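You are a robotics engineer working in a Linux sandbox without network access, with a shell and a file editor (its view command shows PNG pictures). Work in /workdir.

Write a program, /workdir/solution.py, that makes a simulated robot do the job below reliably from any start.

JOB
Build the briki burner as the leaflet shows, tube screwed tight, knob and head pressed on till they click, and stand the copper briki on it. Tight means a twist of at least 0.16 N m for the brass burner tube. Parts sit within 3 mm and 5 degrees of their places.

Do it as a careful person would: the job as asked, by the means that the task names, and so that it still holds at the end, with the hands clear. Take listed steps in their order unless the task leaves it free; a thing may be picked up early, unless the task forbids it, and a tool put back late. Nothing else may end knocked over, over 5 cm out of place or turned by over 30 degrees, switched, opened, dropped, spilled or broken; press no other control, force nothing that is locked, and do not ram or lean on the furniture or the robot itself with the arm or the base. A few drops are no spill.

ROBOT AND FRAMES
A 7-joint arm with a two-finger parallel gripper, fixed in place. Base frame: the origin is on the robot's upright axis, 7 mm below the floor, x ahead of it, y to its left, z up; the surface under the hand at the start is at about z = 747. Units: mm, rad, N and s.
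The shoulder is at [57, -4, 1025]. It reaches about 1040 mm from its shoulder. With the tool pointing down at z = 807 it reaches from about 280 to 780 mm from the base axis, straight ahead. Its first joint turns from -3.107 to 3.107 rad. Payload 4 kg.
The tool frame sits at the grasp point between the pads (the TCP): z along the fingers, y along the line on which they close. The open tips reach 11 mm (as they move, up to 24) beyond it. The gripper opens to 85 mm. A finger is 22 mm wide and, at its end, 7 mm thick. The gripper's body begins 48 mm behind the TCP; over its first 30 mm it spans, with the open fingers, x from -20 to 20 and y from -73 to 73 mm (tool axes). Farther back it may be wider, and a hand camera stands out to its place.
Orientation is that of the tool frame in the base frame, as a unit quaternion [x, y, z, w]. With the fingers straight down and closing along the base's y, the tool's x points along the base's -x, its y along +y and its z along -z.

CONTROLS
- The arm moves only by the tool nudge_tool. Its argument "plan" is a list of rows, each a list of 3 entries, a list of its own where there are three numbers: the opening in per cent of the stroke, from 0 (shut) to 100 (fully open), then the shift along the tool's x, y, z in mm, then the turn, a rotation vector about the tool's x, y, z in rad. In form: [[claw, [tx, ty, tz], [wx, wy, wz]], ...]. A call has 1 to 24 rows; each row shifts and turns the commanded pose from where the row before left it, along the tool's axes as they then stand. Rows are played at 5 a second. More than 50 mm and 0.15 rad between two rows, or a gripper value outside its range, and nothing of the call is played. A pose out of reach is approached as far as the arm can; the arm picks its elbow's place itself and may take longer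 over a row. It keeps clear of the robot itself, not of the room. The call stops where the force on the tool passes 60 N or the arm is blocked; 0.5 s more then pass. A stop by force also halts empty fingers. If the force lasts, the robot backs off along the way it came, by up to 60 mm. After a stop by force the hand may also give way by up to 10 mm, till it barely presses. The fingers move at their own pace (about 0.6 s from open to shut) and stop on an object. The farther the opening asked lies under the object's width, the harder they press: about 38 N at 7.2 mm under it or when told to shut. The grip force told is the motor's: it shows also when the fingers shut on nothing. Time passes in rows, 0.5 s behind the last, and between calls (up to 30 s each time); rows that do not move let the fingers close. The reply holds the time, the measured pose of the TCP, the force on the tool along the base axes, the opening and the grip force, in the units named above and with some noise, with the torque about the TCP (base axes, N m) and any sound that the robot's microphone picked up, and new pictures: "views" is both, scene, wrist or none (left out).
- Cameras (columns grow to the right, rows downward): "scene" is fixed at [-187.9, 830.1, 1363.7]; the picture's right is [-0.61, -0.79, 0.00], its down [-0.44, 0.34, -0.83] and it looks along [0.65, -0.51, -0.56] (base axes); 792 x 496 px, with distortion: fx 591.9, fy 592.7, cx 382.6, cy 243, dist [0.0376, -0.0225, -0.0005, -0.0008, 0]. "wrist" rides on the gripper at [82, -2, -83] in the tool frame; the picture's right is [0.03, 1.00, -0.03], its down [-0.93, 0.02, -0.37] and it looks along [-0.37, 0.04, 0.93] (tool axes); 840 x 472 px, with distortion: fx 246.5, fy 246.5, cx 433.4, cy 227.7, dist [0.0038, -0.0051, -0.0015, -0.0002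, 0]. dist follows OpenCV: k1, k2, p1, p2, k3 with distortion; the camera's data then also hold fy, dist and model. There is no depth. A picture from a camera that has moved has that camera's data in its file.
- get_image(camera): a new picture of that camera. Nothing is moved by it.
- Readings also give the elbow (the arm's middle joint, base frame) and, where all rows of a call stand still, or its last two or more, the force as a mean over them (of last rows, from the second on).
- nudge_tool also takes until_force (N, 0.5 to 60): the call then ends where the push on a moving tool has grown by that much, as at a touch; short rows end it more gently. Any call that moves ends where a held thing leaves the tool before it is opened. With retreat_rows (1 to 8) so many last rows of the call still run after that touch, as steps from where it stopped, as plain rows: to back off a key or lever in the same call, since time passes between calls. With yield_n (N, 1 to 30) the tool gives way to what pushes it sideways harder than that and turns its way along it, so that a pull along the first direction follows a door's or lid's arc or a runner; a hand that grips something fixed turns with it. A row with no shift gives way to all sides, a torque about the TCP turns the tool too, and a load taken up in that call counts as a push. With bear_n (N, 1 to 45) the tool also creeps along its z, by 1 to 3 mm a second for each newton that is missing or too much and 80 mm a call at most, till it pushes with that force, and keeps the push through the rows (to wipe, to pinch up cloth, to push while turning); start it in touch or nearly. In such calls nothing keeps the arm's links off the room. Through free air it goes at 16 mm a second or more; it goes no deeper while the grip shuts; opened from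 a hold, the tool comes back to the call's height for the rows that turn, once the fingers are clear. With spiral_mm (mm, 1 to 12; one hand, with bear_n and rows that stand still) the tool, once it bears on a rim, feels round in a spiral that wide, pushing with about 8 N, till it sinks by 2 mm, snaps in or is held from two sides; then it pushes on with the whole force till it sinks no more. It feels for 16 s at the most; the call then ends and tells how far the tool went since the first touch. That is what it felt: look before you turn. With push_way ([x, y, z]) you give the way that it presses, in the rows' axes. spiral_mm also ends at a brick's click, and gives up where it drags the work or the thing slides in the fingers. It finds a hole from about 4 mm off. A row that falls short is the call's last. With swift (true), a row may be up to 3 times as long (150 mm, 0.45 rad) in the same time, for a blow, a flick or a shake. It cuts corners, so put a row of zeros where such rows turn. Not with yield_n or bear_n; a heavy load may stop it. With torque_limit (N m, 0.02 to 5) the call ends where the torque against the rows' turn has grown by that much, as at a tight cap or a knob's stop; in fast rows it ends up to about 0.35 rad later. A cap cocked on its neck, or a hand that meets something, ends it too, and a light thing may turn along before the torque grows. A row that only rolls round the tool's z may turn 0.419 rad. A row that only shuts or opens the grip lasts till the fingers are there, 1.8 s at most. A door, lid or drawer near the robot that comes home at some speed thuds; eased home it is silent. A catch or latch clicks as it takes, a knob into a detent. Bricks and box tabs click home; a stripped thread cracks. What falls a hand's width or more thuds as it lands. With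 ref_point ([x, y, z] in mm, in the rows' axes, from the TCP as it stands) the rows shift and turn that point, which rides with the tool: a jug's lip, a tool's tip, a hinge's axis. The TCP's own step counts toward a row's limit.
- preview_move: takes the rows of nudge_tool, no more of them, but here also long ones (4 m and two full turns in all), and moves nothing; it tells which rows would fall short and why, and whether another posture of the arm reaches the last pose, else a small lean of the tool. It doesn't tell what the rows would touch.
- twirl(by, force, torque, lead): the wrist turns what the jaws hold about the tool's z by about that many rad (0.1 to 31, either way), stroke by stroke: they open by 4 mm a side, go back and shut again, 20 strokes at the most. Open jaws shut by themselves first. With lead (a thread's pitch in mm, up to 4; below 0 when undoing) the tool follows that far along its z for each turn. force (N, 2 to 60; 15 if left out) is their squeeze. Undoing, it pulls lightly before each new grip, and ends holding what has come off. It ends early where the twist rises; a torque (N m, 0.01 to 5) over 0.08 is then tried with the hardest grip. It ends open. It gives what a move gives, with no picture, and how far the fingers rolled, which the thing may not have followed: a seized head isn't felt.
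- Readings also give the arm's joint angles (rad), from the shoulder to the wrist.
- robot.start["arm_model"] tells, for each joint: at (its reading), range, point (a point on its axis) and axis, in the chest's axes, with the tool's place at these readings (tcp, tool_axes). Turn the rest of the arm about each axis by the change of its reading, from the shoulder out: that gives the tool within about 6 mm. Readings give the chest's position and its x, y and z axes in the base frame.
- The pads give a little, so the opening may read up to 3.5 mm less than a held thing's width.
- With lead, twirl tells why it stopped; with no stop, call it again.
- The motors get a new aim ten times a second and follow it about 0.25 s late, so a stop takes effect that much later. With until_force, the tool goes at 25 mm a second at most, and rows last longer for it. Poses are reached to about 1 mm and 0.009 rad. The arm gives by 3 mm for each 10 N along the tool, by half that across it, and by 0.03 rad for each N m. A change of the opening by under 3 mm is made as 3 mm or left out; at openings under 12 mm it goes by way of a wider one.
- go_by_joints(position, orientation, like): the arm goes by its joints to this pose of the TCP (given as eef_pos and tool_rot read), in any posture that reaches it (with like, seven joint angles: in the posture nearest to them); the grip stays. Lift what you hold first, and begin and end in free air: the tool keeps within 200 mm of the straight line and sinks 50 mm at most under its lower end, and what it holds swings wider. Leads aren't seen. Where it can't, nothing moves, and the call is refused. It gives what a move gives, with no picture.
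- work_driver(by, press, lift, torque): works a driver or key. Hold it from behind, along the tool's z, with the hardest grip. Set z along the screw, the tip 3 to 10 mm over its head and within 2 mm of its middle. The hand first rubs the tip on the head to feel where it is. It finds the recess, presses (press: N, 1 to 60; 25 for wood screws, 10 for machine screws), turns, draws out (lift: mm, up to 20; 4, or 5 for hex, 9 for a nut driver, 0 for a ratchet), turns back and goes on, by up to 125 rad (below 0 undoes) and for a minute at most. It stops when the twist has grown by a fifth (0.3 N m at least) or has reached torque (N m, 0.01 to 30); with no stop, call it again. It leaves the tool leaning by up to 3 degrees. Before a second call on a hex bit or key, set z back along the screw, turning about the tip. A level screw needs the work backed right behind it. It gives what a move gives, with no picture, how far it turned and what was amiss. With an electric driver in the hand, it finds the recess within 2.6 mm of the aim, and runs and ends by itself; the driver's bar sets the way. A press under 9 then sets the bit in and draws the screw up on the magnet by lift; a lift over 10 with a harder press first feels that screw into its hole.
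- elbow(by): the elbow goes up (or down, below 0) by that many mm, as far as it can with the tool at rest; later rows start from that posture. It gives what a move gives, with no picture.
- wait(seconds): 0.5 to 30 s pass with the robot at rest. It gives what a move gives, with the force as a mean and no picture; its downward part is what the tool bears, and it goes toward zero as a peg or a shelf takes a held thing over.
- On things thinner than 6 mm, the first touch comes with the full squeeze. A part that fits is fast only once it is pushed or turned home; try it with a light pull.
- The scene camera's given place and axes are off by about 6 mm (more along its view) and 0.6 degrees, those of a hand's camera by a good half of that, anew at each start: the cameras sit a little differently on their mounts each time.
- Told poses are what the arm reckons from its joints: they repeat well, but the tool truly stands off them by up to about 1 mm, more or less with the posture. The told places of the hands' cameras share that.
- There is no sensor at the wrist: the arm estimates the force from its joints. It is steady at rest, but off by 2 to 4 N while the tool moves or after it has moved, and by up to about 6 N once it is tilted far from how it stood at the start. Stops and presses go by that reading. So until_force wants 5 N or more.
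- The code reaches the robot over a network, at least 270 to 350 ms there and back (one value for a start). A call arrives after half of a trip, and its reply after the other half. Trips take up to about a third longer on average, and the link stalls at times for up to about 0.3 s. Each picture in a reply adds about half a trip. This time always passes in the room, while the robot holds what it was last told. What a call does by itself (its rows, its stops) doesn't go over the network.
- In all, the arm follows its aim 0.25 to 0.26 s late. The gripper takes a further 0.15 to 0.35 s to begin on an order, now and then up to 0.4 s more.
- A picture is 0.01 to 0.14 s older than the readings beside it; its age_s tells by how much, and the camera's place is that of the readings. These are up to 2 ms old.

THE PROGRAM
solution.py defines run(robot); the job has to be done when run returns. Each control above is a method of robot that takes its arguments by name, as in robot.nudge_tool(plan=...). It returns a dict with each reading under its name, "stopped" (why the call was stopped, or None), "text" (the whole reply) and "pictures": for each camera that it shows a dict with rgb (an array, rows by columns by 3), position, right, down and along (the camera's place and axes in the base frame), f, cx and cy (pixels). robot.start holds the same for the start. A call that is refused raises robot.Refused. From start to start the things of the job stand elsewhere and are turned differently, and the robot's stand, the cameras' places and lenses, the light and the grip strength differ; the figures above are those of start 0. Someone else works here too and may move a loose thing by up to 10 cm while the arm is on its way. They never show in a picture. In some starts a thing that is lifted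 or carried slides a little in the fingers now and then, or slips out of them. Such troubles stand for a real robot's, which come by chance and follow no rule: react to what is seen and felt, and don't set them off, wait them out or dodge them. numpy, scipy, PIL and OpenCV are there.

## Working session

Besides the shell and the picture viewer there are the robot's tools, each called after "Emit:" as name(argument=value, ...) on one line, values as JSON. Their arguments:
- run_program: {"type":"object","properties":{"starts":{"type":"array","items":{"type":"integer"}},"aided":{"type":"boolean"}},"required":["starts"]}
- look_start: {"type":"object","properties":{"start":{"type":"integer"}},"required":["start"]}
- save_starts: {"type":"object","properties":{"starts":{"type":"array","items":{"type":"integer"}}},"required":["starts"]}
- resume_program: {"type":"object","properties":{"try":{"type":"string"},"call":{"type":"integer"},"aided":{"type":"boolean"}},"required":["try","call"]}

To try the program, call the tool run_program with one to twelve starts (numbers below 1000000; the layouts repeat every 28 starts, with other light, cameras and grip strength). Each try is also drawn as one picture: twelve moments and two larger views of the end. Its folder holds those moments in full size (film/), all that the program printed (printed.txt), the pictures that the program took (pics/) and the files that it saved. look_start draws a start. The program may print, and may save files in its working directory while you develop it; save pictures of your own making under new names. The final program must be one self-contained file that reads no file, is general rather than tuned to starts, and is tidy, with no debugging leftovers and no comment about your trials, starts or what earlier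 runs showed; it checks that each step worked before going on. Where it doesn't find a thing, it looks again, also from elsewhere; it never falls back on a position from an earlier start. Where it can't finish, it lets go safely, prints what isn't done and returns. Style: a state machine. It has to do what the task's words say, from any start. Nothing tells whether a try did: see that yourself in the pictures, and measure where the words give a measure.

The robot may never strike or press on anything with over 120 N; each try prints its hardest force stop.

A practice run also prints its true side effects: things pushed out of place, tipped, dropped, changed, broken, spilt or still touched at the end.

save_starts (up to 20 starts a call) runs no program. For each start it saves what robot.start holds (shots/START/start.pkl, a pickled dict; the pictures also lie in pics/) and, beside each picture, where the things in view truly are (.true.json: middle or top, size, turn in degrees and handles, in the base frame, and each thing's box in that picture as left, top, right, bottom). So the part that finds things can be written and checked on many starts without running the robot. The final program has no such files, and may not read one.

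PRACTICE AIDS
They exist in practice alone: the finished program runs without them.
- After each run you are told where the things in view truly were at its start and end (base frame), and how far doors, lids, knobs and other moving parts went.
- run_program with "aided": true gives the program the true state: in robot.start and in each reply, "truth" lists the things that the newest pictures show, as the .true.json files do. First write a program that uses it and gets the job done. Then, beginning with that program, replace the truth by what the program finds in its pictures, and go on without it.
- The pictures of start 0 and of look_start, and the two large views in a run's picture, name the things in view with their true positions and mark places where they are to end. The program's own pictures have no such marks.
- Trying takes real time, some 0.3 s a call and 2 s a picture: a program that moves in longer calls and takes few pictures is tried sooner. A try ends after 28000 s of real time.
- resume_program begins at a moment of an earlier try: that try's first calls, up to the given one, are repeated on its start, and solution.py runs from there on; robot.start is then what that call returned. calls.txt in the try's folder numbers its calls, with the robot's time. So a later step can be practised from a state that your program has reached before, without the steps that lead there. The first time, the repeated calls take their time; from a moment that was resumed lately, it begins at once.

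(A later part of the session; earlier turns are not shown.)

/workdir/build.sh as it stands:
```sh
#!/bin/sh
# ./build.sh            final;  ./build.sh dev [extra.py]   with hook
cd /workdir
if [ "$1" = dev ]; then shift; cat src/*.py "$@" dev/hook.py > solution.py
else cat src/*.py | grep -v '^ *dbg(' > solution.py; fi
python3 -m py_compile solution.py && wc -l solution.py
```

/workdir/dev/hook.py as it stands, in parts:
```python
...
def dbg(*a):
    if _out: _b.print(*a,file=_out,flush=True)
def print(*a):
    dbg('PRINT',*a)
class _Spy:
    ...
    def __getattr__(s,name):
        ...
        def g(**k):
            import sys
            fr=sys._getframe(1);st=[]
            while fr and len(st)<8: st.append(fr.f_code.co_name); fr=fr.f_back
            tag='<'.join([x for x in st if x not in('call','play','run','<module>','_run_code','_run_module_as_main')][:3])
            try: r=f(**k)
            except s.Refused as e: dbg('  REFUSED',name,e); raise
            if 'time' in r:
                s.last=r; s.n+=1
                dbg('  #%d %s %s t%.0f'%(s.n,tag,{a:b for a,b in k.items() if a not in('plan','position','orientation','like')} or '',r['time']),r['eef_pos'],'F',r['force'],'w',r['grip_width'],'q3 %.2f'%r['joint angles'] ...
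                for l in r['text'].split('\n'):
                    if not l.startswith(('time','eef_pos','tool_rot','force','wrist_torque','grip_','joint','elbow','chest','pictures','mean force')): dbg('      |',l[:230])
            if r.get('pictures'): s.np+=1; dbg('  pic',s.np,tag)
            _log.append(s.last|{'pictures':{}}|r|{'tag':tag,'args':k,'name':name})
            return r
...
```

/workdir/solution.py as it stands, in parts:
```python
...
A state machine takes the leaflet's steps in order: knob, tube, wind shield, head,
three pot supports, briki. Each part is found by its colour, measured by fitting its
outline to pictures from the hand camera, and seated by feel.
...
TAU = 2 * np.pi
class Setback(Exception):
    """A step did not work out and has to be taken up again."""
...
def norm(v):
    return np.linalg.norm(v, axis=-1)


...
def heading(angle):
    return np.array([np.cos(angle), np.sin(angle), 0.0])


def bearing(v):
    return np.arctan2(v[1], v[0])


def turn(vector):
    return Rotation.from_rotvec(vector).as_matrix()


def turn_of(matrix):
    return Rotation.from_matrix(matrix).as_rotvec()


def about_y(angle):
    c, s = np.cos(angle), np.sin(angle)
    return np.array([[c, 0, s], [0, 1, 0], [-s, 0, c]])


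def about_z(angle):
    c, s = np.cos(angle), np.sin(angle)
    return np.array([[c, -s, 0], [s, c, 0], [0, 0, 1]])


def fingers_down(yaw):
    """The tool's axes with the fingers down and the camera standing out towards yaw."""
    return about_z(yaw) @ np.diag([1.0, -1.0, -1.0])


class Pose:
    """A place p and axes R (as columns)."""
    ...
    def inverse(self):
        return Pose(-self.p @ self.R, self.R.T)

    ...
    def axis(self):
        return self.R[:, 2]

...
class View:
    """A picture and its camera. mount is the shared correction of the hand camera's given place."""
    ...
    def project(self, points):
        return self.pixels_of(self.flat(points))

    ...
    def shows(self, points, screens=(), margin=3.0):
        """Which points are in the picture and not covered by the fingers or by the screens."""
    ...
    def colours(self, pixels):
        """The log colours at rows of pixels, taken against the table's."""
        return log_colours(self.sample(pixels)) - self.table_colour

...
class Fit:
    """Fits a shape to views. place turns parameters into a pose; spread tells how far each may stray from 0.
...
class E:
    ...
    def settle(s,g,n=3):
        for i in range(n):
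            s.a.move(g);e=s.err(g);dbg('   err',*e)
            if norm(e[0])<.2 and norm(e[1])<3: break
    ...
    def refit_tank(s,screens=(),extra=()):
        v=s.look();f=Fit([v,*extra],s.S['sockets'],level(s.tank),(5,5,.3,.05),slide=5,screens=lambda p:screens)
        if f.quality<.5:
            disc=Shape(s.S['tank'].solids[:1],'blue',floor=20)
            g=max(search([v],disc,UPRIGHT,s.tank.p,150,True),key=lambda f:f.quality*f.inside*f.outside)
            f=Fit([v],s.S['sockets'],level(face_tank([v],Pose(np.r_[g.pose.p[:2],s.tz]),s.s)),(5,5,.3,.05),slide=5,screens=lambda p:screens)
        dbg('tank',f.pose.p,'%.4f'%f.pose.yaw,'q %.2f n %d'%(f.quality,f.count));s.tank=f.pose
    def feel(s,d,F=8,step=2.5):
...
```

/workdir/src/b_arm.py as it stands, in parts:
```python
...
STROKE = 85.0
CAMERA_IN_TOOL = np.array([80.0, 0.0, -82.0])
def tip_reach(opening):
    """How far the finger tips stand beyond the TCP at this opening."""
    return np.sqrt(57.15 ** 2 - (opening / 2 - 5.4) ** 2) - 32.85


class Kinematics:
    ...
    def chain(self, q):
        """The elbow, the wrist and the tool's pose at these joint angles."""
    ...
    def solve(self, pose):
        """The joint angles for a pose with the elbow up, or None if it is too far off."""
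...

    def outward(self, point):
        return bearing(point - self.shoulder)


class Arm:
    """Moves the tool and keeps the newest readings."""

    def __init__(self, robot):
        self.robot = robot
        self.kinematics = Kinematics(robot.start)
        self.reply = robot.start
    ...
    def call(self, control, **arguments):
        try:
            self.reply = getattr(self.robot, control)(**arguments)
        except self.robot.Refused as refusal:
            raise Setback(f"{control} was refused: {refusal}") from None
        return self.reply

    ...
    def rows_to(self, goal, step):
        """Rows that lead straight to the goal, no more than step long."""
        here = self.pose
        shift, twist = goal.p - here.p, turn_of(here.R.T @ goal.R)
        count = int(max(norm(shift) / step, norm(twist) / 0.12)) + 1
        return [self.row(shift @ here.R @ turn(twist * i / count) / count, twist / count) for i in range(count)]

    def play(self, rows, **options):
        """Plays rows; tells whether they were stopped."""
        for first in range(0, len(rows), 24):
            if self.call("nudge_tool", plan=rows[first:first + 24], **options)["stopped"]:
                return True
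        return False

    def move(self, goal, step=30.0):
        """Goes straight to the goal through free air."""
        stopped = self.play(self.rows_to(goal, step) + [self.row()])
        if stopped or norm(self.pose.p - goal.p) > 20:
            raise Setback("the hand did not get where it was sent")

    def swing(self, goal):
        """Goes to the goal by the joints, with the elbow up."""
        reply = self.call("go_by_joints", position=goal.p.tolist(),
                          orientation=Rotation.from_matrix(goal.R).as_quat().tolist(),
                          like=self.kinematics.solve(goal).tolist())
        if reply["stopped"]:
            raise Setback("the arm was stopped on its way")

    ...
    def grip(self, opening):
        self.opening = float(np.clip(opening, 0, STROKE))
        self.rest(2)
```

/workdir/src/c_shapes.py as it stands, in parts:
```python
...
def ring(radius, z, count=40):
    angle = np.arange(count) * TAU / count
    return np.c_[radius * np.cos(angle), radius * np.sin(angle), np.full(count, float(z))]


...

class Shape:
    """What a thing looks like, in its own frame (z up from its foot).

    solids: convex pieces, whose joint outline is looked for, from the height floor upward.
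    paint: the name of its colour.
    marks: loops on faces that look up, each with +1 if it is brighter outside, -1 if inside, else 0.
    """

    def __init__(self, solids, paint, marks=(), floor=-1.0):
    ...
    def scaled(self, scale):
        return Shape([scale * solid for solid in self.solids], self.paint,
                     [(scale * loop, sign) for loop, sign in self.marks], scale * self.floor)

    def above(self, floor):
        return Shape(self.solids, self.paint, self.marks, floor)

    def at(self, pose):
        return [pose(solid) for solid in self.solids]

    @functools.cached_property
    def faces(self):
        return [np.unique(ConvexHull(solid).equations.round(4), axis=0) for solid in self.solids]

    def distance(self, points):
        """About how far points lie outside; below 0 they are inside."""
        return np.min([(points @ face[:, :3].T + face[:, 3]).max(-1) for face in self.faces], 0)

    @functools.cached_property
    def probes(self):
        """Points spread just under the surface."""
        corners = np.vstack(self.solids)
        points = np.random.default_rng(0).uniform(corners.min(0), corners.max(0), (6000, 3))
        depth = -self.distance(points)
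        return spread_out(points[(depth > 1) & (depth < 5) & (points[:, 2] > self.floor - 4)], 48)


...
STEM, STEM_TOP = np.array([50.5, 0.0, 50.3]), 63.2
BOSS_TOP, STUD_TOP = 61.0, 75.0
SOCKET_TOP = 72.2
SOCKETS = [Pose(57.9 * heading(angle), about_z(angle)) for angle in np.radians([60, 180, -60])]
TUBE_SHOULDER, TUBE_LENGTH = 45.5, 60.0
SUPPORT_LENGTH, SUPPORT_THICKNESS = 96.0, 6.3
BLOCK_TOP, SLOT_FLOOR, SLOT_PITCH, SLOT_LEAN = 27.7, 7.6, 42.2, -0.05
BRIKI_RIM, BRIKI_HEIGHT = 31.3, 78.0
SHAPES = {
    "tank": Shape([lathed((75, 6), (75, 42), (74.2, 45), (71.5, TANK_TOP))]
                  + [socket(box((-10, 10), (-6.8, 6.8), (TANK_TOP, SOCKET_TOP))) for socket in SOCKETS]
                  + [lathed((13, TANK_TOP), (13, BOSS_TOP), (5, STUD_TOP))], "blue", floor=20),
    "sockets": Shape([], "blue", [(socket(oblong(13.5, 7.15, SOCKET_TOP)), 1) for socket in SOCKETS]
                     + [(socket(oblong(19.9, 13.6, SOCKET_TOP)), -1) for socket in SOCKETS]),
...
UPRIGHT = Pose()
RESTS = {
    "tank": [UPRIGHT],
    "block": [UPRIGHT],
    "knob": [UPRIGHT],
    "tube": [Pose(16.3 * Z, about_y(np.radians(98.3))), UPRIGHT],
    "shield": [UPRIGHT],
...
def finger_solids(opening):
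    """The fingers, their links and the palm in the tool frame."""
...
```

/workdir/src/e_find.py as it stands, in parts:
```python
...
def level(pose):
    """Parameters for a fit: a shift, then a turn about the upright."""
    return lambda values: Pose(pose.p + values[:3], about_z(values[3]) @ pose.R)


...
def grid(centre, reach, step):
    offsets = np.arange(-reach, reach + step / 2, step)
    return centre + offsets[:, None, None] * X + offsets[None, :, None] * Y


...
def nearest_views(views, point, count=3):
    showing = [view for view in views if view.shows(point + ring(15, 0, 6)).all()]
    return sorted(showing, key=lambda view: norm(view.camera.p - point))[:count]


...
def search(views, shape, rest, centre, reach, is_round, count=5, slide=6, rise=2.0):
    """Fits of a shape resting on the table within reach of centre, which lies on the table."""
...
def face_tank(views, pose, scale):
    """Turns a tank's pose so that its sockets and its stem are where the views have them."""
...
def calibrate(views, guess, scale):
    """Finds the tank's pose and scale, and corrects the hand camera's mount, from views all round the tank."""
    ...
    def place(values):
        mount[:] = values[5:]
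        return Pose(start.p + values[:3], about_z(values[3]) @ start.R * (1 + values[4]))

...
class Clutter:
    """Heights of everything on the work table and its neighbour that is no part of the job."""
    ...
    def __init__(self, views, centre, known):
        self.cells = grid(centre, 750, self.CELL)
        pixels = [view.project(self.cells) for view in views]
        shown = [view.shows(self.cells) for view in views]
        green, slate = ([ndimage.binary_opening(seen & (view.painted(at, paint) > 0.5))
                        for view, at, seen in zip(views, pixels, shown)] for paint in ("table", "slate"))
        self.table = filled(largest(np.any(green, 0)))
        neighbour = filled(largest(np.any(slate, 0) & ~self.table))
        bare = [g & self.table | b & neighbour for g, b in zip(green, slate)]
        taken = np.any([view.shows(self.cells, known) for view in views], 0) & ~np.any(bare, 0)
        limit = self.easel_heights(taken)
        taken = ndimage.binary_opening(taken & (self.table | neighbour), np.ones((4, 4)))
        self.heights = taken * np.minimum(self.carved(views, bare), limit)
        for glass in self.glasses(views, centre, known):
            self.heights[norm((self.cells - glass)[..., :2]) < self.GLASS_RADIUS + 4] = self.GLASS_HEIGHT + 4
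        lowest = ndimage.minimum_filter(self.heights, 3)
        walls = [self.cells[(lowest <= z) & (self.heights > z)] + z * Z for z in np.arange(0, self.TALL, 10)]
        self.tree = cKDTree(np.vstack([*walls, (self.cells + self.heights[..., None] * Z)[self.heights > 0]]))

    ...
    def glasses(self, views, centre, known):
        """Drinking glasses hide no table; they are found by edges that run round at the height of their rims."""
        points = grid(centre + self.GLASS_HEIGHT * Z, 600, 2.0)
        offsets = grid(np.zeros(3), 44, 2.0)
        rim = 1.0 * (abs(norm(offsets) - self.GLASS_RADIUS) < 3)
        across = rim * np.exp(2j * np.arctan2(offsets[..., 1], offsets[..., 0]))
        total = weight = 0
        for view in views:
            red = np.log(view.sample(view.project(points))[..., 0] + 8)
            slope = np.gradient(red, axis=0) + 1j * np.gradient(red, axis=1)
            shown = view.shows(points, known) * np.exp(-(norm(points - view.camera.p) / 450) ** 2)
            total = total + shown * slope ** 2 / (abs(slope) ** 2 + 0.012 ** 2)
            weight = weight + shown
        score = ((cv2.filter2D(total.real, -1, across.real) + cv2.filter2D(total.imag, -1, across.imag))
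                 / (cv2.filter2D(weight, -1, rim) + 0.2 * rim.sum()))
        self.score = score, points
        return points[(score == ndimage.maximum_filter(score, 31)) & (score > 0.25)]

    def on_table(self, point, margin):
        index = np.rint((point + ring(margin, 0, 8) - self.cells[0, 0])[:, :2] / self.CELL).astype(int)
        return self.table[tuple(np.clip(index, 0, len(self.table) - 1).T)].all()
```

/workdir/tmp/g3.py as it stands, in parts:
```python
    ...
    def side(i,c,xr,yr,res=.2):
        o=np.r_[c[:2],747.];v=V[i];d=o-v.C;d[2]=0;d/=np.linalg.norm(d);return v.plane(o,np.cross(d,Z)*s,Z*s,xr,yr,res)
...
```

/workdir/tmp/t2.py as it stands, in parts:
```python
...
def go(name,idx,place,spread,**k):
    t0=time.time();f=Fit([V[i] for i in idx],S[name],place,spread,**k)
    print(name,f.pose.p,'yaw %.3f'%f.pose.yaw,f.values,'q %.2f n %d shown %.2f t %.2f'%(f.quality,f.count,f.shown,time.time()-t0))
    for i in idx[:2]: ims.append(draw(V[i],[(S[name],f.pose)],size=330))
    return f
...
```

View /workdir/tmp/a.jpg

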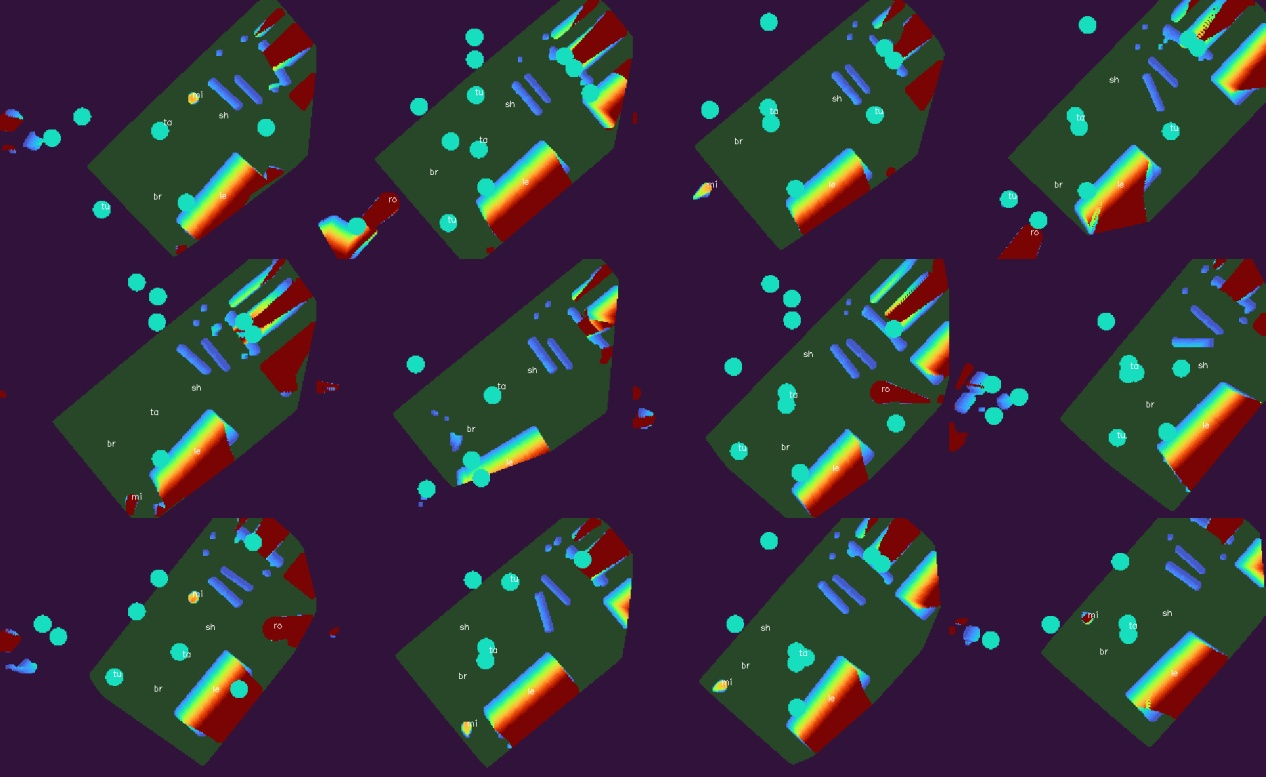

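```bash
cd /workdir && python3 - <<'EOF'
s=open('src/e_find.py').read()
s=s.replace('''        taken = np.any([view.shows(self.cells, known) for view in views], 0) & ~np.any(bare, 0)
''','''        open_to_view = np.any([view.shows(self.cells, known) for view in views], 0)
        taken = open_to_view & ~np.any(bare, 0)
''')
s=s.replace('''            self.heights[norm((self.cells - glass)[..., :2]) < self.GLASS_RADIUS + 4] = self.GLASS_HEIGHT + 4
''','''            under = norm((self.cells - glass)[..., :2]) < self.GLASS_RADIUS + 4
            if (open_to_view & (self.table | neighbour))[under].mean() > 0.7:
                self.heights[under] = np.maximum(self.heights[under], self.GLASS_HEIGHT + 4)
''').replace('(score > 0.25)]','(score > 0.38)]').replace('        self.score = score, points\n','')
open('src/e_find.py','w').write(s)

s=open('src/c_shapes.py').read()
s=s.replace('''class Shape:''','''def skin_of(solids, spacing):
    """Points about so far apart on the surface of solids."""
    points = []
    for solid in solids:
        for a, b, c in solid[ConvexHull(solid).simplices]:
            u, v = np.meshgrid(*(np.linspace(0, 1, int(2 * norm(end - a) / spacing) + 2) for end in (b, c)))
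            points.append(a + np.outer(u[u + v <= 1], b - a) + np.outer(v[u + v <= 1], c - a))
    points = np.vstack([*solids, *points])
    return points[np.unique(np.rint(points / spacing), axis=0, return_index=True)[1]]


class Shape:''',1)
s=s.replace('''    @functools.cached_property
    def probes''','''    @functools.cached_property
    def skin(self):
        return skin_of(self.solids, 3)

    @functools.cached_property
    def probes''')
s=s.rstrip()+'''


@functools.cache
def hand_balls(opening):
    """The hand as balls (x, y, z, radius) in the tool frame: fingers, links, body, cameras and wrist."""
    solids = finger_solids(opening)
    fingers, links = skin_of(solids[0:2] + solids[3:5], 5), skin_of([solids[2], *solids[5:]], 12)
    return np.vstack([np.c_[fingers, np.zeros(len(fingers))], np.c_[links, np.full(len(links), 2)],
                      [(0, 0, -z, 46) for z in range(125, 320, 30)], [(-35, 0, -120, 32), (55, 0, -115, 26)],
                      [(85, y, -95, 30) for y in (-10, 10)], [(70, y, -160, 27) for y in (-30, 0, 30)]])


'''
open('src/c_shapes.py','w').write(s)

s=open('src/b_arm.py').read()
s=s.replace('''    def outward(self, point):
        return bearing(point - self.shoulder)
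''','''    def outward(self, point):
        return bearing(point - self.shoulder)

    def raised(self, pose, rise):
        """The pose so much higher, drawn in towards the robot as far as its reach demands."""
        pose = pose + rise * Z
        wrist = pose.p - self.hand * pose.axis - self.shoulder
        reach = np.sqrt(max((0.992 * (self.upper + self.fore)) ** 2 - wrist[2] ** 2, 0))
        return pose + min(0, reach - norm(wrist[:2])) * heading(bearing(wrist))
''')
s=s.replace('''    def swing(self''','''    def settle(self, goal, tolerance=0.25):
        """Goes to the goal and trims what is left."""
        for _ in range(4):
            self.move(goal)
            dbg('   err', goal.p - self.pose.p, 1000 * turn_of(goal.R @ self.pose.R.T))
            if norm(goal.p - self.pose.p) + 50 * norm(turn_of(goal.R.T @ self.pose.R)[:2]) < tolerance:
                break

    def feel(self, shift, force=7.0):
        """Goes slowly by shift; tells whether it touched something on the way."""
        return self.play(self.rows_to(self.pose + shift, 2.5), until_force=force)

    def swing(self''')
open('src/b_arm.py','w').write(s)
EOF
cat > src/f_bench.py <<'EOF'
# ---------------------------------------------------------------- what is known of the bench

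SUPPORTS = ["support 1", "support 2", "support 3"]
ROUND = ("knob", "tube", "shield", "head")


def kind_of(name):
    return name.split()[0]


def belief(fit):
    return fit.quality * fit.inside * fit.outside


class Bench:
    """The table's height, the scale of the set, and where each thing is: on the table or on another thing."""

    def __init__(self):
        self.centre = np.array([550.0, 330.0, 742.0])
        self.mount = np.zeros(6)
        self.places = {}
        self.clutter = None
        self.rescale(0.95)

    @property
    def table(self):
        return self.centre[2]

    def rescale(self, scale):
        self.scale = scale
        self.shapes = {kind: shape.scaled(scale) for kind, shape in SHAPES.items()}

    def sized(self, pose):
        return Pose(self.scale * pose.p, pose.R)

    def shape(self, name):
        return self.shapes[kind_of(name)]

    def below(self, point):
        return np.array([point[0], point[1], self.table])

    def pose(self, name):
        carrier, pose = self.places[name]
        return self.pose(carrier) @ pose if carrier else pose

    def put(self, name, pose, carrier=None):
        self.places[name] = carrier, self.pose(carrier).inverse() @ pose if carrier else pose

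    def riders(self, carrier):
        return [name for name, place in self.places.items() if place[0] == carrier]

    def solids(self, names):
        return [solid for name in names for solid in self.shape(name).at(self.pose(name))]

    def middle(self, name):
        return self.pose(name)(self.shape(name).probes.mean(0))

    def slots(self):
        """The poses in which a support can stand in the block: for each slot, both ways round."""
        return [[self.pose("block") @ self.sized(Pose([0, k * SLOT_PITCH, SLOT_FLOOR], about_z(yaw) @ about_y(SLOT_LEAN)))
                 for yaw in (0, np.pi)] for k in (-1, 0, 1)]

    def spot_tank(self, views, centre, reach, rise):
        body = self.shapes["tank"]
        fits = search(views, Shape(body.solids[:1], body.paint, floor=body.floor), UPRIGHT, centre, reach, True, rise=rise)
        best = max(fits, key=belief, default=None)
        dbg('spot tank', best and (best.pose.p, belief(best)))
        return Pose(self.below(best.pose.p)) if best and belief(best) > 0.1 else None

    def spot(self, name, views, centre, reach):
        """Searches views for a thing resting on the table; tells whether it is there."""
        kind, shape = kind_of(name), self.shape(name)
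        fits = []
        for rest in RESTS[kind]:
            is_round = kind in ROUND and abs(rest.axis[2]) > 0.99
            fits += search(views, shape, self.sized(rest), self.below(centre), reach, is_round, 8 if reach > 200 else 4)
        fits = [fit for fit in fits if not (kind == "head" and self.is_pierced(views, fit.pose))]
        best = max(fits, key=belief, default=None)
        dbg('spot', name, [(f.pose.p.round(1).tolist(), round(float(belief(f)), 2)) for f in sorted(fits, key=belief)[::-1][:2]])
        if best is None or belief(best) < 0.25 or best.shown < 0.6:
            return False
        self.put(name, best.pose)
        return True

    def is_pierced(self, views, pose):
        """Whether a round brass thing is dark in the middle, as a nut is."""
        top = pose.p + 18 * self.scale * Z
        dips = [np.median(view.colours(view.project(top + ring(8, 0, 12))[None])[..., 2])
                - view.colours(view.project(grid(top, 3, 1)))[..., 2].min() for view in nearest_views(views, top)]
        dbg('   dip', pose.p, np.array(dips))
        return bool(dips) and np.mean(dips) > 0.5

    def spot_supports(self, views):
        """Finds which slots of the block hold a support, and which way round."""
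        shape = self.shapes["support"].above(self.scale * (BLOCK_TOP - SLOT_FLOOR + 6))
        fits = [max((Fit(nearest_views(views, pose(shape.probes.mean(0))), shape, level(pose), (2, 2, 1, 0.05), 4)
                     for pose in ways), key=lambda fit: fit.quality * fit.inside) for ways in self.slots()]
        dbg('supports', [(f.quality, f.inside, f.values) for f in fits])
        return [fit.pose for fit in fits if fit.quality * fit.inside > 0.3]


class Room:
    """Tells how near the robot comes to the things on the bench."""

    AMPLE = 30.0

    def __init__(self, bench, kinematics, without=()):
        self.table, self.kinematics = bench.table, kinematics
        skins = [bench.pose(name)(bench.shape(name).skin) for name in bench.places if name not in without]
        self.trees = [(cKDTree(np.vstack(skins)), 0.0)] if skins else []
        if bench.clutter:
            self.trees.append((bench.clutter.tree, 6.0))

    def gap(self, points, radii=0.0):
        bound = np.max(radii) + self.AMPLE + 6
        return min([self.AMPLE] + [(tree.query(points, distance_upper_bound=bound)[0] - radii).min() - doubt
                                   for tree, doubt in self.trees])

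    def clearance(self, pose, opening):
        """The least gap round the hand and forearm; below 0 if they hit something or the pose is out of reach."""
        q = self.kinematics.solve(pose)
        if q is None:
            return -1.0
        balls = hand_balls(round(opening))
        points = np.vstack([pose(balls[:, :3]), np.linspace(*self.kinematics.chain(q)[:2], 8)])
        radii = np.r_[balls[:, 3], np.full(8, 55)]
        if (points[:, 2] - radii).min() < self.table + 1:
            return -1.0
        return min(self.gap(points[pick], radii[pick]) for pick in (radii < 10, radii >= 10))

    def hardship(self, poses, opening):
        """A cost for taking the hand through poses; infinite if it can't be done."""
        slack = min(self.kinematics.slack(pose) for pose in poses)
        clearance = self.AMPLE
        for pose in poses:
            if slack < 0 or clearance < 2:
                break
            clearance = min(clearance, self.clearance(pose, opening))
        if slack < 0 or clearance < 2:
            return np.inf
        roll = abs(self.kinematics.solve(poses[0])[6])
        return 2 * max(0, 0.35 - slack) + 5 / clearance - 5 / self.AMPLE + 0.05 * roll


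EOF
cat > src/g_grasp.py <<'EOF'
# ---------------------------------------------------------------- grasps

class Grasp:
    """The pads' middle line runs through point along R's z, and the tips reach up to depth beyond it.

    point and R are in the frame of a part that stands at pose; the tips keep above the height floor.
    """

    def __init__(self, pose, floor, point, R, width, depth, least, play=18.0, cost=0.0):
        self.width, self.opening = width, min(STROKE, width + play)
        self.slant = np.arccos(np.clip(-R[2, 2], -1, 1))
        down = -(pose.R @ R)[2]
        lowest = pose(point)[2] - 11 * abs(down[0]) - (self.opening / 2 + 7.5) * abs(down[1])
        reach = min(depth, (lowest - floor) / max(down[2], 0.1))
        self.is_sound = reach >= least and down[2] > 0.5 and abs(down[1]) < 0.3
        self.tool = Pose(point + R[:, 2] * (reach - tip_reach(width)), R)
        self.cost = cost + 0.3 * self.slant + 1.5 * abs(down[1]) + 0.7 * np.arccos(min(down[2], 1))


def grasps_of(kind, pose, scale, table):
    """The ways to take a part that stands at pose, the best first."""
    def turned(yaws, slants):
        return [fingers_down(yaw) @ about_y(slant) for yaw in np.radians(yaws) for slant in np.radians(slants)]

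    all_round, any_slant, s = np.arange(0, 360, 15), np.arange(-180, 180, 7.5), scale
    if kind == "support":
        found = [Grasp(pose, table + 1.5, s * np.array([-2, 0, 84]), R, SUPPORT_THICKNESS * s, 14, 8)
                 for R in turned((0, 180), any_slant)]
        found += [Grasp(pose, table + 1.5, s * np.array([-14.75, 0, 91]), R, 42.2 * s, 9, 0, 14, 1.5)
                  for R in turned((90, 270), any_slant)]
    elif kind == "briki":
        found = [Grasp(pose, table + 3, s * 77 * Z, R, 2 * BRIKI_RIM * s, 14, 8, 20, 0.5 * abs(R[1, 1]))
                 for R in turned(all_round, any_slant)]
    else:
        height, width, depth, least = {"knob": (12 * s, 27 * s, 7, 0), "head": (15.5 * s, 35.8 * s, 7, 3),
                                       "shield": (11 * s, 80.6 * s, 8, 0),
                                       "tube": (16 * s + 15.5, 21.2 * s, 9, -2)}[kind]
        yaws = all_round if abs(pose.axis[2]) > 0.9 else np.add.outer((0, 180), np.arange(-16, 17, 4)).ravel()
        found = [Grasp(pose, table + 2.5, height * Z, R, width, depth, least) for R in turned(yaws, any_slant)]
    return sorted((grasp for grasp in found if grasp.is_sound), key=lambda grasp: grasp.cost)


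def cheapest(options, hardship):
    """The option, of (cost, option) pairs in rising order, with the least cost plus hardship."""
    least, best = np.inf, None
    for cost, option in options:
        if cost >= least:
            break
        total = cost + hardship(option)
        if total < least:
            least, best = total, option
    return least, best


EOF
cat > src/h_hand.py <<'EOF'
# ---------------------------------------------------------------- going about and looking

def aimed(target, yaw, slant, distance):
    """The tool's pose that has the hand camera looking at target."""
    R = fingers_down(yaw) @ about_y(slant)
    return Pose(target - R @ (CAMERA_IN_TOOL + distance * about_y(-0.3)[:, 2]), R)


class Hand:
    """Takes the hand about the bench clear of everything, and keeps the bench's places up to date."""

    SURVEY = ((38, 520), (10, 520), (12, 720), (36, 720), (60, 720), (66, 520))

    def __init__(self, robot, bench):
        self.robot, self.bench = robot, bench
        self.arm = Arm(robot)
        self.kinematics = self.arm.kinematics
        self.load = None
        self.hold = None

    def room(self, *without):
        return Room(self.bench, self.kinematics, (*without, self.load))

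    def carried(self):
        return self.arm.pose @ self.hold

    def screens(self):
        return self.bench.shape(self.load).at(self.carried()) if self.load else []

    def look(self):
        picture = self.robot.get_image(camera="wrist")["pictures"]["wrist"]
        return View(picture, self.bench.mount, self.arm.pose, self.arm.width)

    def travel(self, goal):
        """Goes to the goal: straight if it is near, else up, across by the joints, and down."""
        arm, kinematics, room = self.arm, self.kinematics, self.room()
        load = self.hold(self.bench.shape(self.load).skin[::4]) if self.load else np.zeros((1, 3))

        def is_clear(poses, margin):
            return all(min(room.clearance(pose, arm.width), room.gap(pose(load)),
                           pose(load)[:, 2].min() - room.table) > margin for pose in poses)

        here = arm.pose
        twist = turn_of(here.R.T @ goal.R)
        line = [Pose(here.p + t * (goal.p - here.p), here.R @ turn(t * twist)) for t in np.linspace(0.1, 1, 10)]
        if (norm(twist) < 0.4 and abs(kinematics.solve(goal) - arm.joints).max() < 0.7 and is_clear(line, 8)):
            arm.move(goal)
            return
        for height in min(here.p[2], goal.p[2]) + np.arange(0, 400, 20):
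            start, end = (kinematics.raised(pose, max(0, height - pose.p[2])) for pose in (here, goal))
            first, last = kinematics.solve(start), kinematics.solve(end)
            way = np.linspace(first, last, int(abs((last - first) * [6, 6, 3, 4, 3, 3, 1]).max() / 0.15) + 2)
            if is_clear([kinematics.chain(q)[2] for q in way], 18):
                if norm(start.p - here.p) > 2:
                    arm.move(start)
                arm.swing(end)
                if norm(goal.p - end.p) > 2:
                    arm.move(goal)
                return
        raise Setback("there is no clear way for the hand")

    def viewpoint(self, target, distance, turn_by=0.0, slant=0.3):
        """A free pose that looks at target about as asked."""
        room, yaw = self.room(), self.kinematics.outward(target) + turn_by
        changes = sorted(itertools.product((0, 0.4, -0.4, 0.8, -0.8), (0, 0.15, -0.15, 0.3, -0.3), (0, 40, 80, 160)),
                         key=lambda change: abs(np.array(change)) @ [1, 2, 0.01])
        for more_yaw, more_slant, farther in changes:
            pose = self.kinematics.raised(aimed(target, yaw + more_yaw, slant + more_slant, distance + farther), 0)
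            if self.kinematics.slack(pose) >= 0 and room.clearance(pose, self.arm.width) > 22:
                return pose
        raise Setback("there is no free place to look from")

    def look_at(self, target, distance, turn_by=0.0, slant=0.3):
        self.travel(self.viewpoint(target, distance, turn_by, slant))
        return self.look()

    def survey(self, offset=0):
        """Views of the whole bench from high above it."""
        arm, views = self.arm, []
        rise = self.bench.table + 330 - arm.pose.p[2]
        if rise > 10:
            arm.move(self.kinematics.raised(arm.pose, rise))
        for angle, radius in self.SURVEY:
            yaw = np.radians(angle + offset)
            target = self.bench.below(self.kinematics.shoulder + radius * heading(yaw))
            arm.swing(aimed(target, yaw, 0.3 if radius < 600 else 0.45, 440))
            views.append(self.look())
        return views

    def find(self, name):
        """Looks for a thing round its last place, then from other sides, then all over the bench."""
        bench = self.bench
        for distance, turn_by in ((260, 0.0), (330, 1.2), (330, -1.2)):
            centre = bench.middle(name)
            views = [self.look_at(centre, distance, turn_by)]
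            if bench.spot(name, views, centre, 160):
                return views
        views = self.survey()
        if bench.spot(name, views, bench.centre, 520):
            return views
        raise Setback(f"the {name} was not found")

    def sight_tank(self, view):
        """Measures the tank where it was last seen; tells whether it is there."""
        bench = self.bench
        screens = self.screens() + bench.solids(name for name in bench.riders("tank") if name != self.load)
        fit = Fit([view], bench.shapes["sockets"], level(bench.pose("tank")), (3, 3, 0.1, 0.01), 5, lambda pose: screens)
        dbg('tank', fit.values, 'q %.2f n %d shown %.2f' % (fit.quality, fit.count, fit.shown))
        if fit.quality < 0.7 or fit.count < 20:
            return False
        bench.put("tank", Pose(bench.below(fit.pose.p), fit.pose.R))
        return True

    def find_tank(self):
        bench = self.bench
        for distance, turn_by in ((270, 0.0), (270, 1.2), (330, -1.2), (400, 0.0)):
            last = bench.pose("tank")
            view = self.look_at(last.p + 70 * Z, distance + (60 if self.load else 0), turn_by)
            if self.sight_tank(view):
                return
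            found = bench.spot_tank([view], last.p, 200, 0.5)
            for pose in (face_tank([view], found, bench.scale), Pose(found.p, last.R)) if found else ():
                bench.put("tank", pose)
                if self.sight_tank(view):
                    return
        raise Setback("the tank was not found")


EOF
cat > src/i_job.py <<'EOF'
# ---------------------------------------------------------------- the job

STEPS = ["knob", "tube", "shield", "head", *SUPPORTS, "briki"]

# Where each part's foot ends up in the tank's frame, and how much higher it first meets its seat.
SEATS = {"knob": (Pose(STEM), STEM_TOP - STEM[2]),
         "tube": (Pose(BOSS_TOP * Z), STUD_TOP - BOSS_TOP),
         "shield": (Pose((BOSS_TOP + TUBE_SHOULDER) * Z), TUBE_LENGTH - TUBE_SHOULDER),
         "head": (Pose((BOSS_TOP + TUBE_SHOULDER + 2.8) * Z), TUBE_LENGTH - TUBE_SHOULDER - 2.8),
         "support": (Pose(50 * Z), SOCKET_TOP - 50),
         "briki": (Pose((50 + SUPPORT_LENGTH) * Z, SOCKETS[0].R), 0.0)}


class Target:
    """A pose for a part, how high above it the part meets its seat, and the thing that it will stand on."""

    def __init__(self, pose, entry=0.0, carrier=None):
        self.pose, self.entry, self.carrier = pose, entry, carrier


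class Job:
    """The state machine. Each state is a method that returns the next state."""

    def __init__(self, robot):
        self.bench = Bench()
        self.hand = Hand(robot, self.bench)
        self.arm, self.kinematics = self.hand.arm, self.hand.kinematics
        self.todo = list(STEPS)
        self.setbacks = 0
        self.grasp = self.targets = self.target = None

    def run(self):
        state = self.survey
        while state:
            dbg('STATE', state.__name__, self.todo[:1])
            try:
                state = state()
            except Setback as setback:
                print(f"{self.part}: {setback}")
                return

    @property
    def part(self):
        return self.todo[0]

    @property
    def kind(self):
        return kind_of(self.part)

    # ------------------------------------------------------------ choosing

    def seats(self):
        """(cost, target) for the poses in which the part is in its place on the burner."""
        bench, tank = self.bench, self.bench.pose("tank")
        seat, entry = SEATS[self.kind]
        if self.kind == "support":
            taken = [bench.pose(name).p for name in bench.riders("tank") if name != self.part]
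            poses = [tank @ bench.sized(socket @ seat) for socket in SOCKETS]
            options = [(0, pose) for pose in poses if all(norm(pose.p - p) > 10 for p in taken)]
        else:
            yaws = sorted(np.radians(np.arange(-180, 180, 15)), key=abs)
            weight = 2.0 if self.kind == "briki" else 0.0
            options = [(weight * np.sqrt(abs(yaw)), tank @ bench.sized(seat) @ Pose(R=about_z(yaw))) for yaw in yaws]
        return [(cost, Target(pose, bench.scale * entry, "tank")) for cost, pose in options]

    def free_spots(self):
        bench, room = self.bench, self.hand.room(self.part)
        spots = [bench.below(self.kinematics.shoulder + radius * heading(angle))
                 for radius in range(420, 640, 30) for angle in np.radians(np.arange(5, 70, 3))]
        gaps = [(room.gap([spot + 25 * Z], 50), spot) for spot in spots if bench.clutter.on_table(spot, 50)]
        options = sorted(((norm(spot - bench.middle(self.part)) / 400 + (room.AMPLE - gap) / 50, spot)
                          for gap, spot in gaps if gap > 0), key=lambda option: option[0])
        apart = []
        for cost, spot in options:
            if all(norm(spot - other) > 55 for _, other in apart):
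                apart.append((cost, spot))
        return apart[:8]

    def stands(self):
        """(cost, target) for standing the part upright, to be taken anew."""
        return [(cost, Target(Pose(spot, about_z(yaw)))) for cost, spot in self.free_spots()
                for yaw in np.radians(np.arange(0, 360, 20))]

    def beds(self):
        """(cost, target) for laying the part down with its top end towards the robot's side."""
        rest = self.bench.sized(next(rest for rest in RESTS[self.kind] if abs(rest.axis[2]) < 0.5))
        rest = rest + -rest(self.bench.shape(self.part).probes.mean(0)) * [1, 1, 0]
        return [(cost, Target(Pose(spot, about_z(self.kinematics.outward(spot) + yaw)) @ rest))
                for cost, spot in self.free_spots() for yaw in (1.9, -1.9, 2.4, -2.4)]

    def best_target(self, targets, hold, width, room):
        def hardship(target):
            tool = target.pose @ hold.inverse()
            return room.hardship([tool, tool + (target.entry + 25) * Z], min(STROKE, width + 6))

        return cheapest(targets, hardship)

    def best_grasp(self, targets, greatest_slant):
        bench, room = self.bench, self.hand.room(self.part)
        pose, shape = bench.pose(self.part), bench.shape(self.part)
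        onward = {}

        def hardship(grasp):
            tool = pose @ grasp.tool
            cost = room.hardship([tool, tool + 45 * Z], grasp.opening)
            if cost == np.inf:
                return cost
            balls = hand_balls(round(grasp.opening))
            if (shape.distance(grasp.tool(balls[:, :3])) - balls[:, 3]).min() < 0.5:
                return np.inf
            alike = tuple(grasp.tool.R[2].round(2)) if self.kind in ROUND else grasp
            if alike not in onward:
                onward[alike] = self.best_target(targets, grasp.tool.inverse(), grasp.width, room)[0]
            return cost + onward[alike]

        grasps = grasps_of(self.kind, pose, bench.scale, bench.table)
        cost, grasp = cheapest([(grasp.cost, grasp) for grasp in grasps if grasp.slant <= greatest_slant], hardship)
        dbg('grasp', cost, grasp and (grasp.slant, self.kinematics.solve(pose @ grasp.tool)))
        return grasp

    # ------------------------------------------------------------ states

    def survey(self):
        bench, hand = self.bench, self.hand
        views = hand.survey()
        tank = bench.spot_tank(views, bench.centre, 520, 20)
        if tank is None:
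            raise Setback("the tank was not found")
        bench.clutter = Clutter(views, bench.centre, [])
        top, aside = tank.p + 70 * Z, heading(self.kinematics.outward(tank.p) + TAU / 4)
        close = [hand.look_at(top + shift * aside, distance, turn_by, slant) for shift, distance, turn_by, slant
                 in ((0, 270, 0, 0.3), (80, 190, 0, 0.5), (0, 190, 2, 0), (-80, 180, 0, 0), (0, 190, -2, 0))]
        tank, scale = calibrate(close, tank, bench.scale)
        bench.centre[2] = tank.p[2]
        bench.rescale(scale)
        bench.put("tank", tank)
        for name in ("block", "briki", *ROUND):
            if not bench.spot(name, views, bench.centre, 520):
                raise Setback(f"the {name} was not found")
        for name, pose in zip(SUPPORTS, bench.spot_supports(views)):
            bench.put(name, pose, "block")
        bench.clutter = Clutter(views + close[:1], bench.centre, bench.solids(bench.places))
        return self.choose

    def find(self):
        self.hand.find(self.bench.places[self.part][0] or self.part)
        return self.choose

    def choose(self):
        ways = [(self.seats, 0.01 if self.kind == "tube" else 0.7), (self.stands, 1.2), (self.beds, np.pi)]
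        for self.targets, greatest_slant in ways:
            self.grasp = self.best_grasp(self.targets(), greatest_slant)
            if self.grasp:
                return self.approach
        raise Setback("there is no way to take it")

    def approach(self):
        bench, hand, arm = self.bench, self.hand, self.arm
        carrier, shape = bench.places[self.part][0], bench.shape(self.part)
        if carrier == "block":
            shape = shape.above(bench.scale * (BLOCK_TOP - SLOT_FLOOR + 6))
        arm.grip(self.grasp.opening)
        views = []
        for rise in (110, 45):
            pose = bench.pose(self.part)
            above = self.kinematics.raised(pose @ self.grasp.tool, rise)
            arm.move(above) if views else hand.travel(above)
            views.append(hand.look())
            fit = Fit(views[-1:], shape, level(pose), (4, 4, 0.2, 0 if self.kind in ROUND and pose.tilt < 0.1 else 0.05), 8)
            dbg('approach', fit.pose.p, fit.values, 'q %.2f in %.2f shown %.2f' % (fit.quality, fit.inside, fit.shown))
            if fit.quality * fit.inside < 0.2:
                return self.find
            bench.put(self.part, fit.pose, carrier)
        return self.pick

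    def pick(self):
        bench, hand, arm = self.bench, self.hand, self.arm
        pose = bench.pose(self.part)
        tool = pose @ self.grasp.tool
        arm.settle(tool + 35 * Z, 0.6)
        if arm.feel(tool.p - arm.pose.p, 10):
            raise Setback("the fingers met something on the way down")
        arm.settle(tool, 0.5)
        arm.grip(0)
        if abs(arm.width - self.grasp.width) > 4.5:
            raise Setback("the fingers did not close on it")
        hold = arm.pose.inverse() @ pose
        hand.load, hand.hold = self.part, hold + -hold(self.grasp.tool.p)[1] * Y
        self.inhand()
        arm.move(arm.pose + 45 * Z, 10)
        self.inhand()
        return self.carry

    def inhand(self):
        v = self.hand.look()
        f = Fit([v], self.bench.shape(self.part), lambda x: self.arm.pose @ Pose([x[0], x[3], x[1]], about_y(x[2])) @ self.hand.hold, (3, 3, .05, .5), slide=5)
        dbg('inhand', f.values, 'q %.2f n %d' % (f.quality, f.count), 'w', self.arm.width, self.grasp.width)
        dbg_truth(self)
        return v

    def carry(self):
        hand, arm = self.hand, self.arm
        self.target = self.best_target(self.targets(), hand.hold, arm.width, hand.room())[1]
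        if self.target is None:
            raise Setback("there is no way to put it down")
        for rise in (90, 25) if self.target.carrier else (25,):
            above = self.kinematics.raised(self.target.pose @ hand.hold.inverse(), self.target.entry + rise)
            hand.travel(above) if rise == 90 or not self.target.carrier else arm.move(above)
            view = self.inhand()
            if self.target.carrier == "tank":
                before = self.bench.pose("tank")
                if not hand.sight_tank(view) and rise == 90:
                    hand.find_tank()
                    return self.carry
                self.target.pose = self.bench.pose("tank") @ before.inverse() @ self.target.pose
        return self.seat

    def height(self):
        dbg('height %.1f' % (self.hand.carried().p[2] - self.target.pose.p[2]), 'entry %.1f' % self.target.entry)
        dbg_truth(self)
        return self.hand.carried().p[2] - self.target.pose.p[2]

    def seat(self):
        hand, arm, target = self.hand, self.arm, self.target
        arm.settle(target.pose @ hand.hold.inverse() + (target.entry + 4) * Z)
        arm.feel(-(target.entry + 12) * Z)
        self.height()
        if not target.carrier:
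            return self.release
        if self.kind in ("knob", "head"):
            for force in (15, 30, 45):
                arm.rest(8, bear_n=force)
                self.height()
                if "click" in arm.reply["text"]:
                    break
        elif self.kind == "tube":
            arm.rest(8, bear_n=10)
            self.height()
            for _ in range(3):
                arm.call("twirl", by=20, force=20, torque=0.25, lead=1.5)
                self.height()
                dbg({k: v for k, v in arm.reply.items() if k not in ("truth", "text")})
                if arm.reply["stopped"]:
                    break
        elif self.height() > 5:
            arm.rest(8, bear_n=12, spiral_mm=3)
            self.height()
        self.inhand()
        return self.release

    def release(self):
        bench, hand, arm = self.bench, self.hand, self.arm
        arm.grip(self.grasp.width + 7)
        bench.put(self.part, self.target.pose, self.target.carrier)
        hand.load = None
        arm.move(self.kinematics.raised(arm.pose, 50), 12)
        view = hand.look()
        if self.target.carrier != "tank":
            return self.choose
        hand.sight_tank(view)
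        self.todo.pop(0)
        return self.choose if self.todo else None


def run(robot):
    Job(robot).run()
EOF
cat >> dev/hook.py <<'EOF'
def dbg_truth(job):
    """true middle of the carried part against the believed one, in the tool frame"""
    T=[t for t in (_log[-1].get('truth') or []) if t['name'].split()[-1]==job.kind]
    if not T or not job.hand.load: return
    c=np.vstack(job.bench.shape(job.part).solids);P=job.hand.carried();c=P((c.max(0)+c.min(0))/2)
    t=min(T,key=lambda t:norm(c-t['centre']));dbg('   TRUE-believed(tool)',(t['centre']-c)@job.arm.pose.R,'tilt',t['tilt'],'vs %.0f'%np.degrees(P.tilt),'yaw',t['yaw'])
EOF
./build.sh dev
```

```text
1488 solution.py
```

Emit:
run_program(starts=[30], aided=true)

```text
start 30: the program ran to its end; ended at 116 s after 56 calls; force stops 0; side effects: the hand isn't clear of burner knob; picture: runs/010_start30/film.png
truly, at the start (base frame, mm): blue burner tank middle [579.0, 355.0, 775.0], turned -37.0 degrees; steel wind shield middle [407.0, 479.0, 748.0], turned 59.0 degrees; black pot support middle [554.0, 181.0, 791.0], turned -59.0 degrees; black pot support middle [587.0, 201.0, 791.0], turned -59.0 degrees; black pot support middle [620.0, 220.0, 791.0], turned -59.0 degrees; copper briki middle [730.0, 119.0, 790.0], turned -145.0 degrees; black valve knob middle [671.0, 412.0, 750.0], turned 73.0 degrees; brass burner tube middle [479.0, 280.0, 752.0], turned -141.0 degrees; brass burner head middle [537.0, 74.0, 750.0], turned -81.0 degrees; tumbler middle [350.0, 334.0, 786.0], turned 144.0 degrees; brass thumb nut middle [191.0, 541.0, 750.0], turned -85.0 degrees; blue trough lid middle [371.0, 574.0, 755.0], turned 40.0 degrees
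truly, at the end (base frame, mm): blue burner tank middle [580.0, 355.0, 775.0], turned -37.0 degrees; steel wind shield middle [407.0, 479.0, 748.0], turned 59.0 degrees; black pot support middle [554.0, 181.0, 791.0], turned -59.0 degrees; black pot support middle [587.0, 201.0, 791.0], turned -59.0 degrees; black pot support middle [620.0, 220.0, 791.0], turned -59.0 degrees; copper briki middle [730.0, 119.0, 790.0], turned -145.0 degrees; black valve knob middle [552.0, 319.0, 796.0], turned 68.0 degrees; brass burner tube middle [479.0, 280.0, 752.0], turned -141.0 degrees; brass burner head middle [537.0, 74.0, 750.0], turned -81.0 degrees; small parts block middle [595.0, 187.0, 753.0], turned -59.0 degrees; tumbler middle [350.0, 334.0, 786.0], turned 144.0 degrees; briki burner leaflet middle [777.0, 557.0, 877.0], turned -47.0 degrees; blue trough lid middle [371.0, 574.0, 755.0], turned 40.0 degrees; batter sieve middle [324.0, 629.0, 752.0], turned 40.0 degrees; tumbler middle [957.0, 206.0, 786.0], turned 81.0 degrees; brass thumb nut middle [191.0, 541.0, 750.0], turned -85.0 degrees
```

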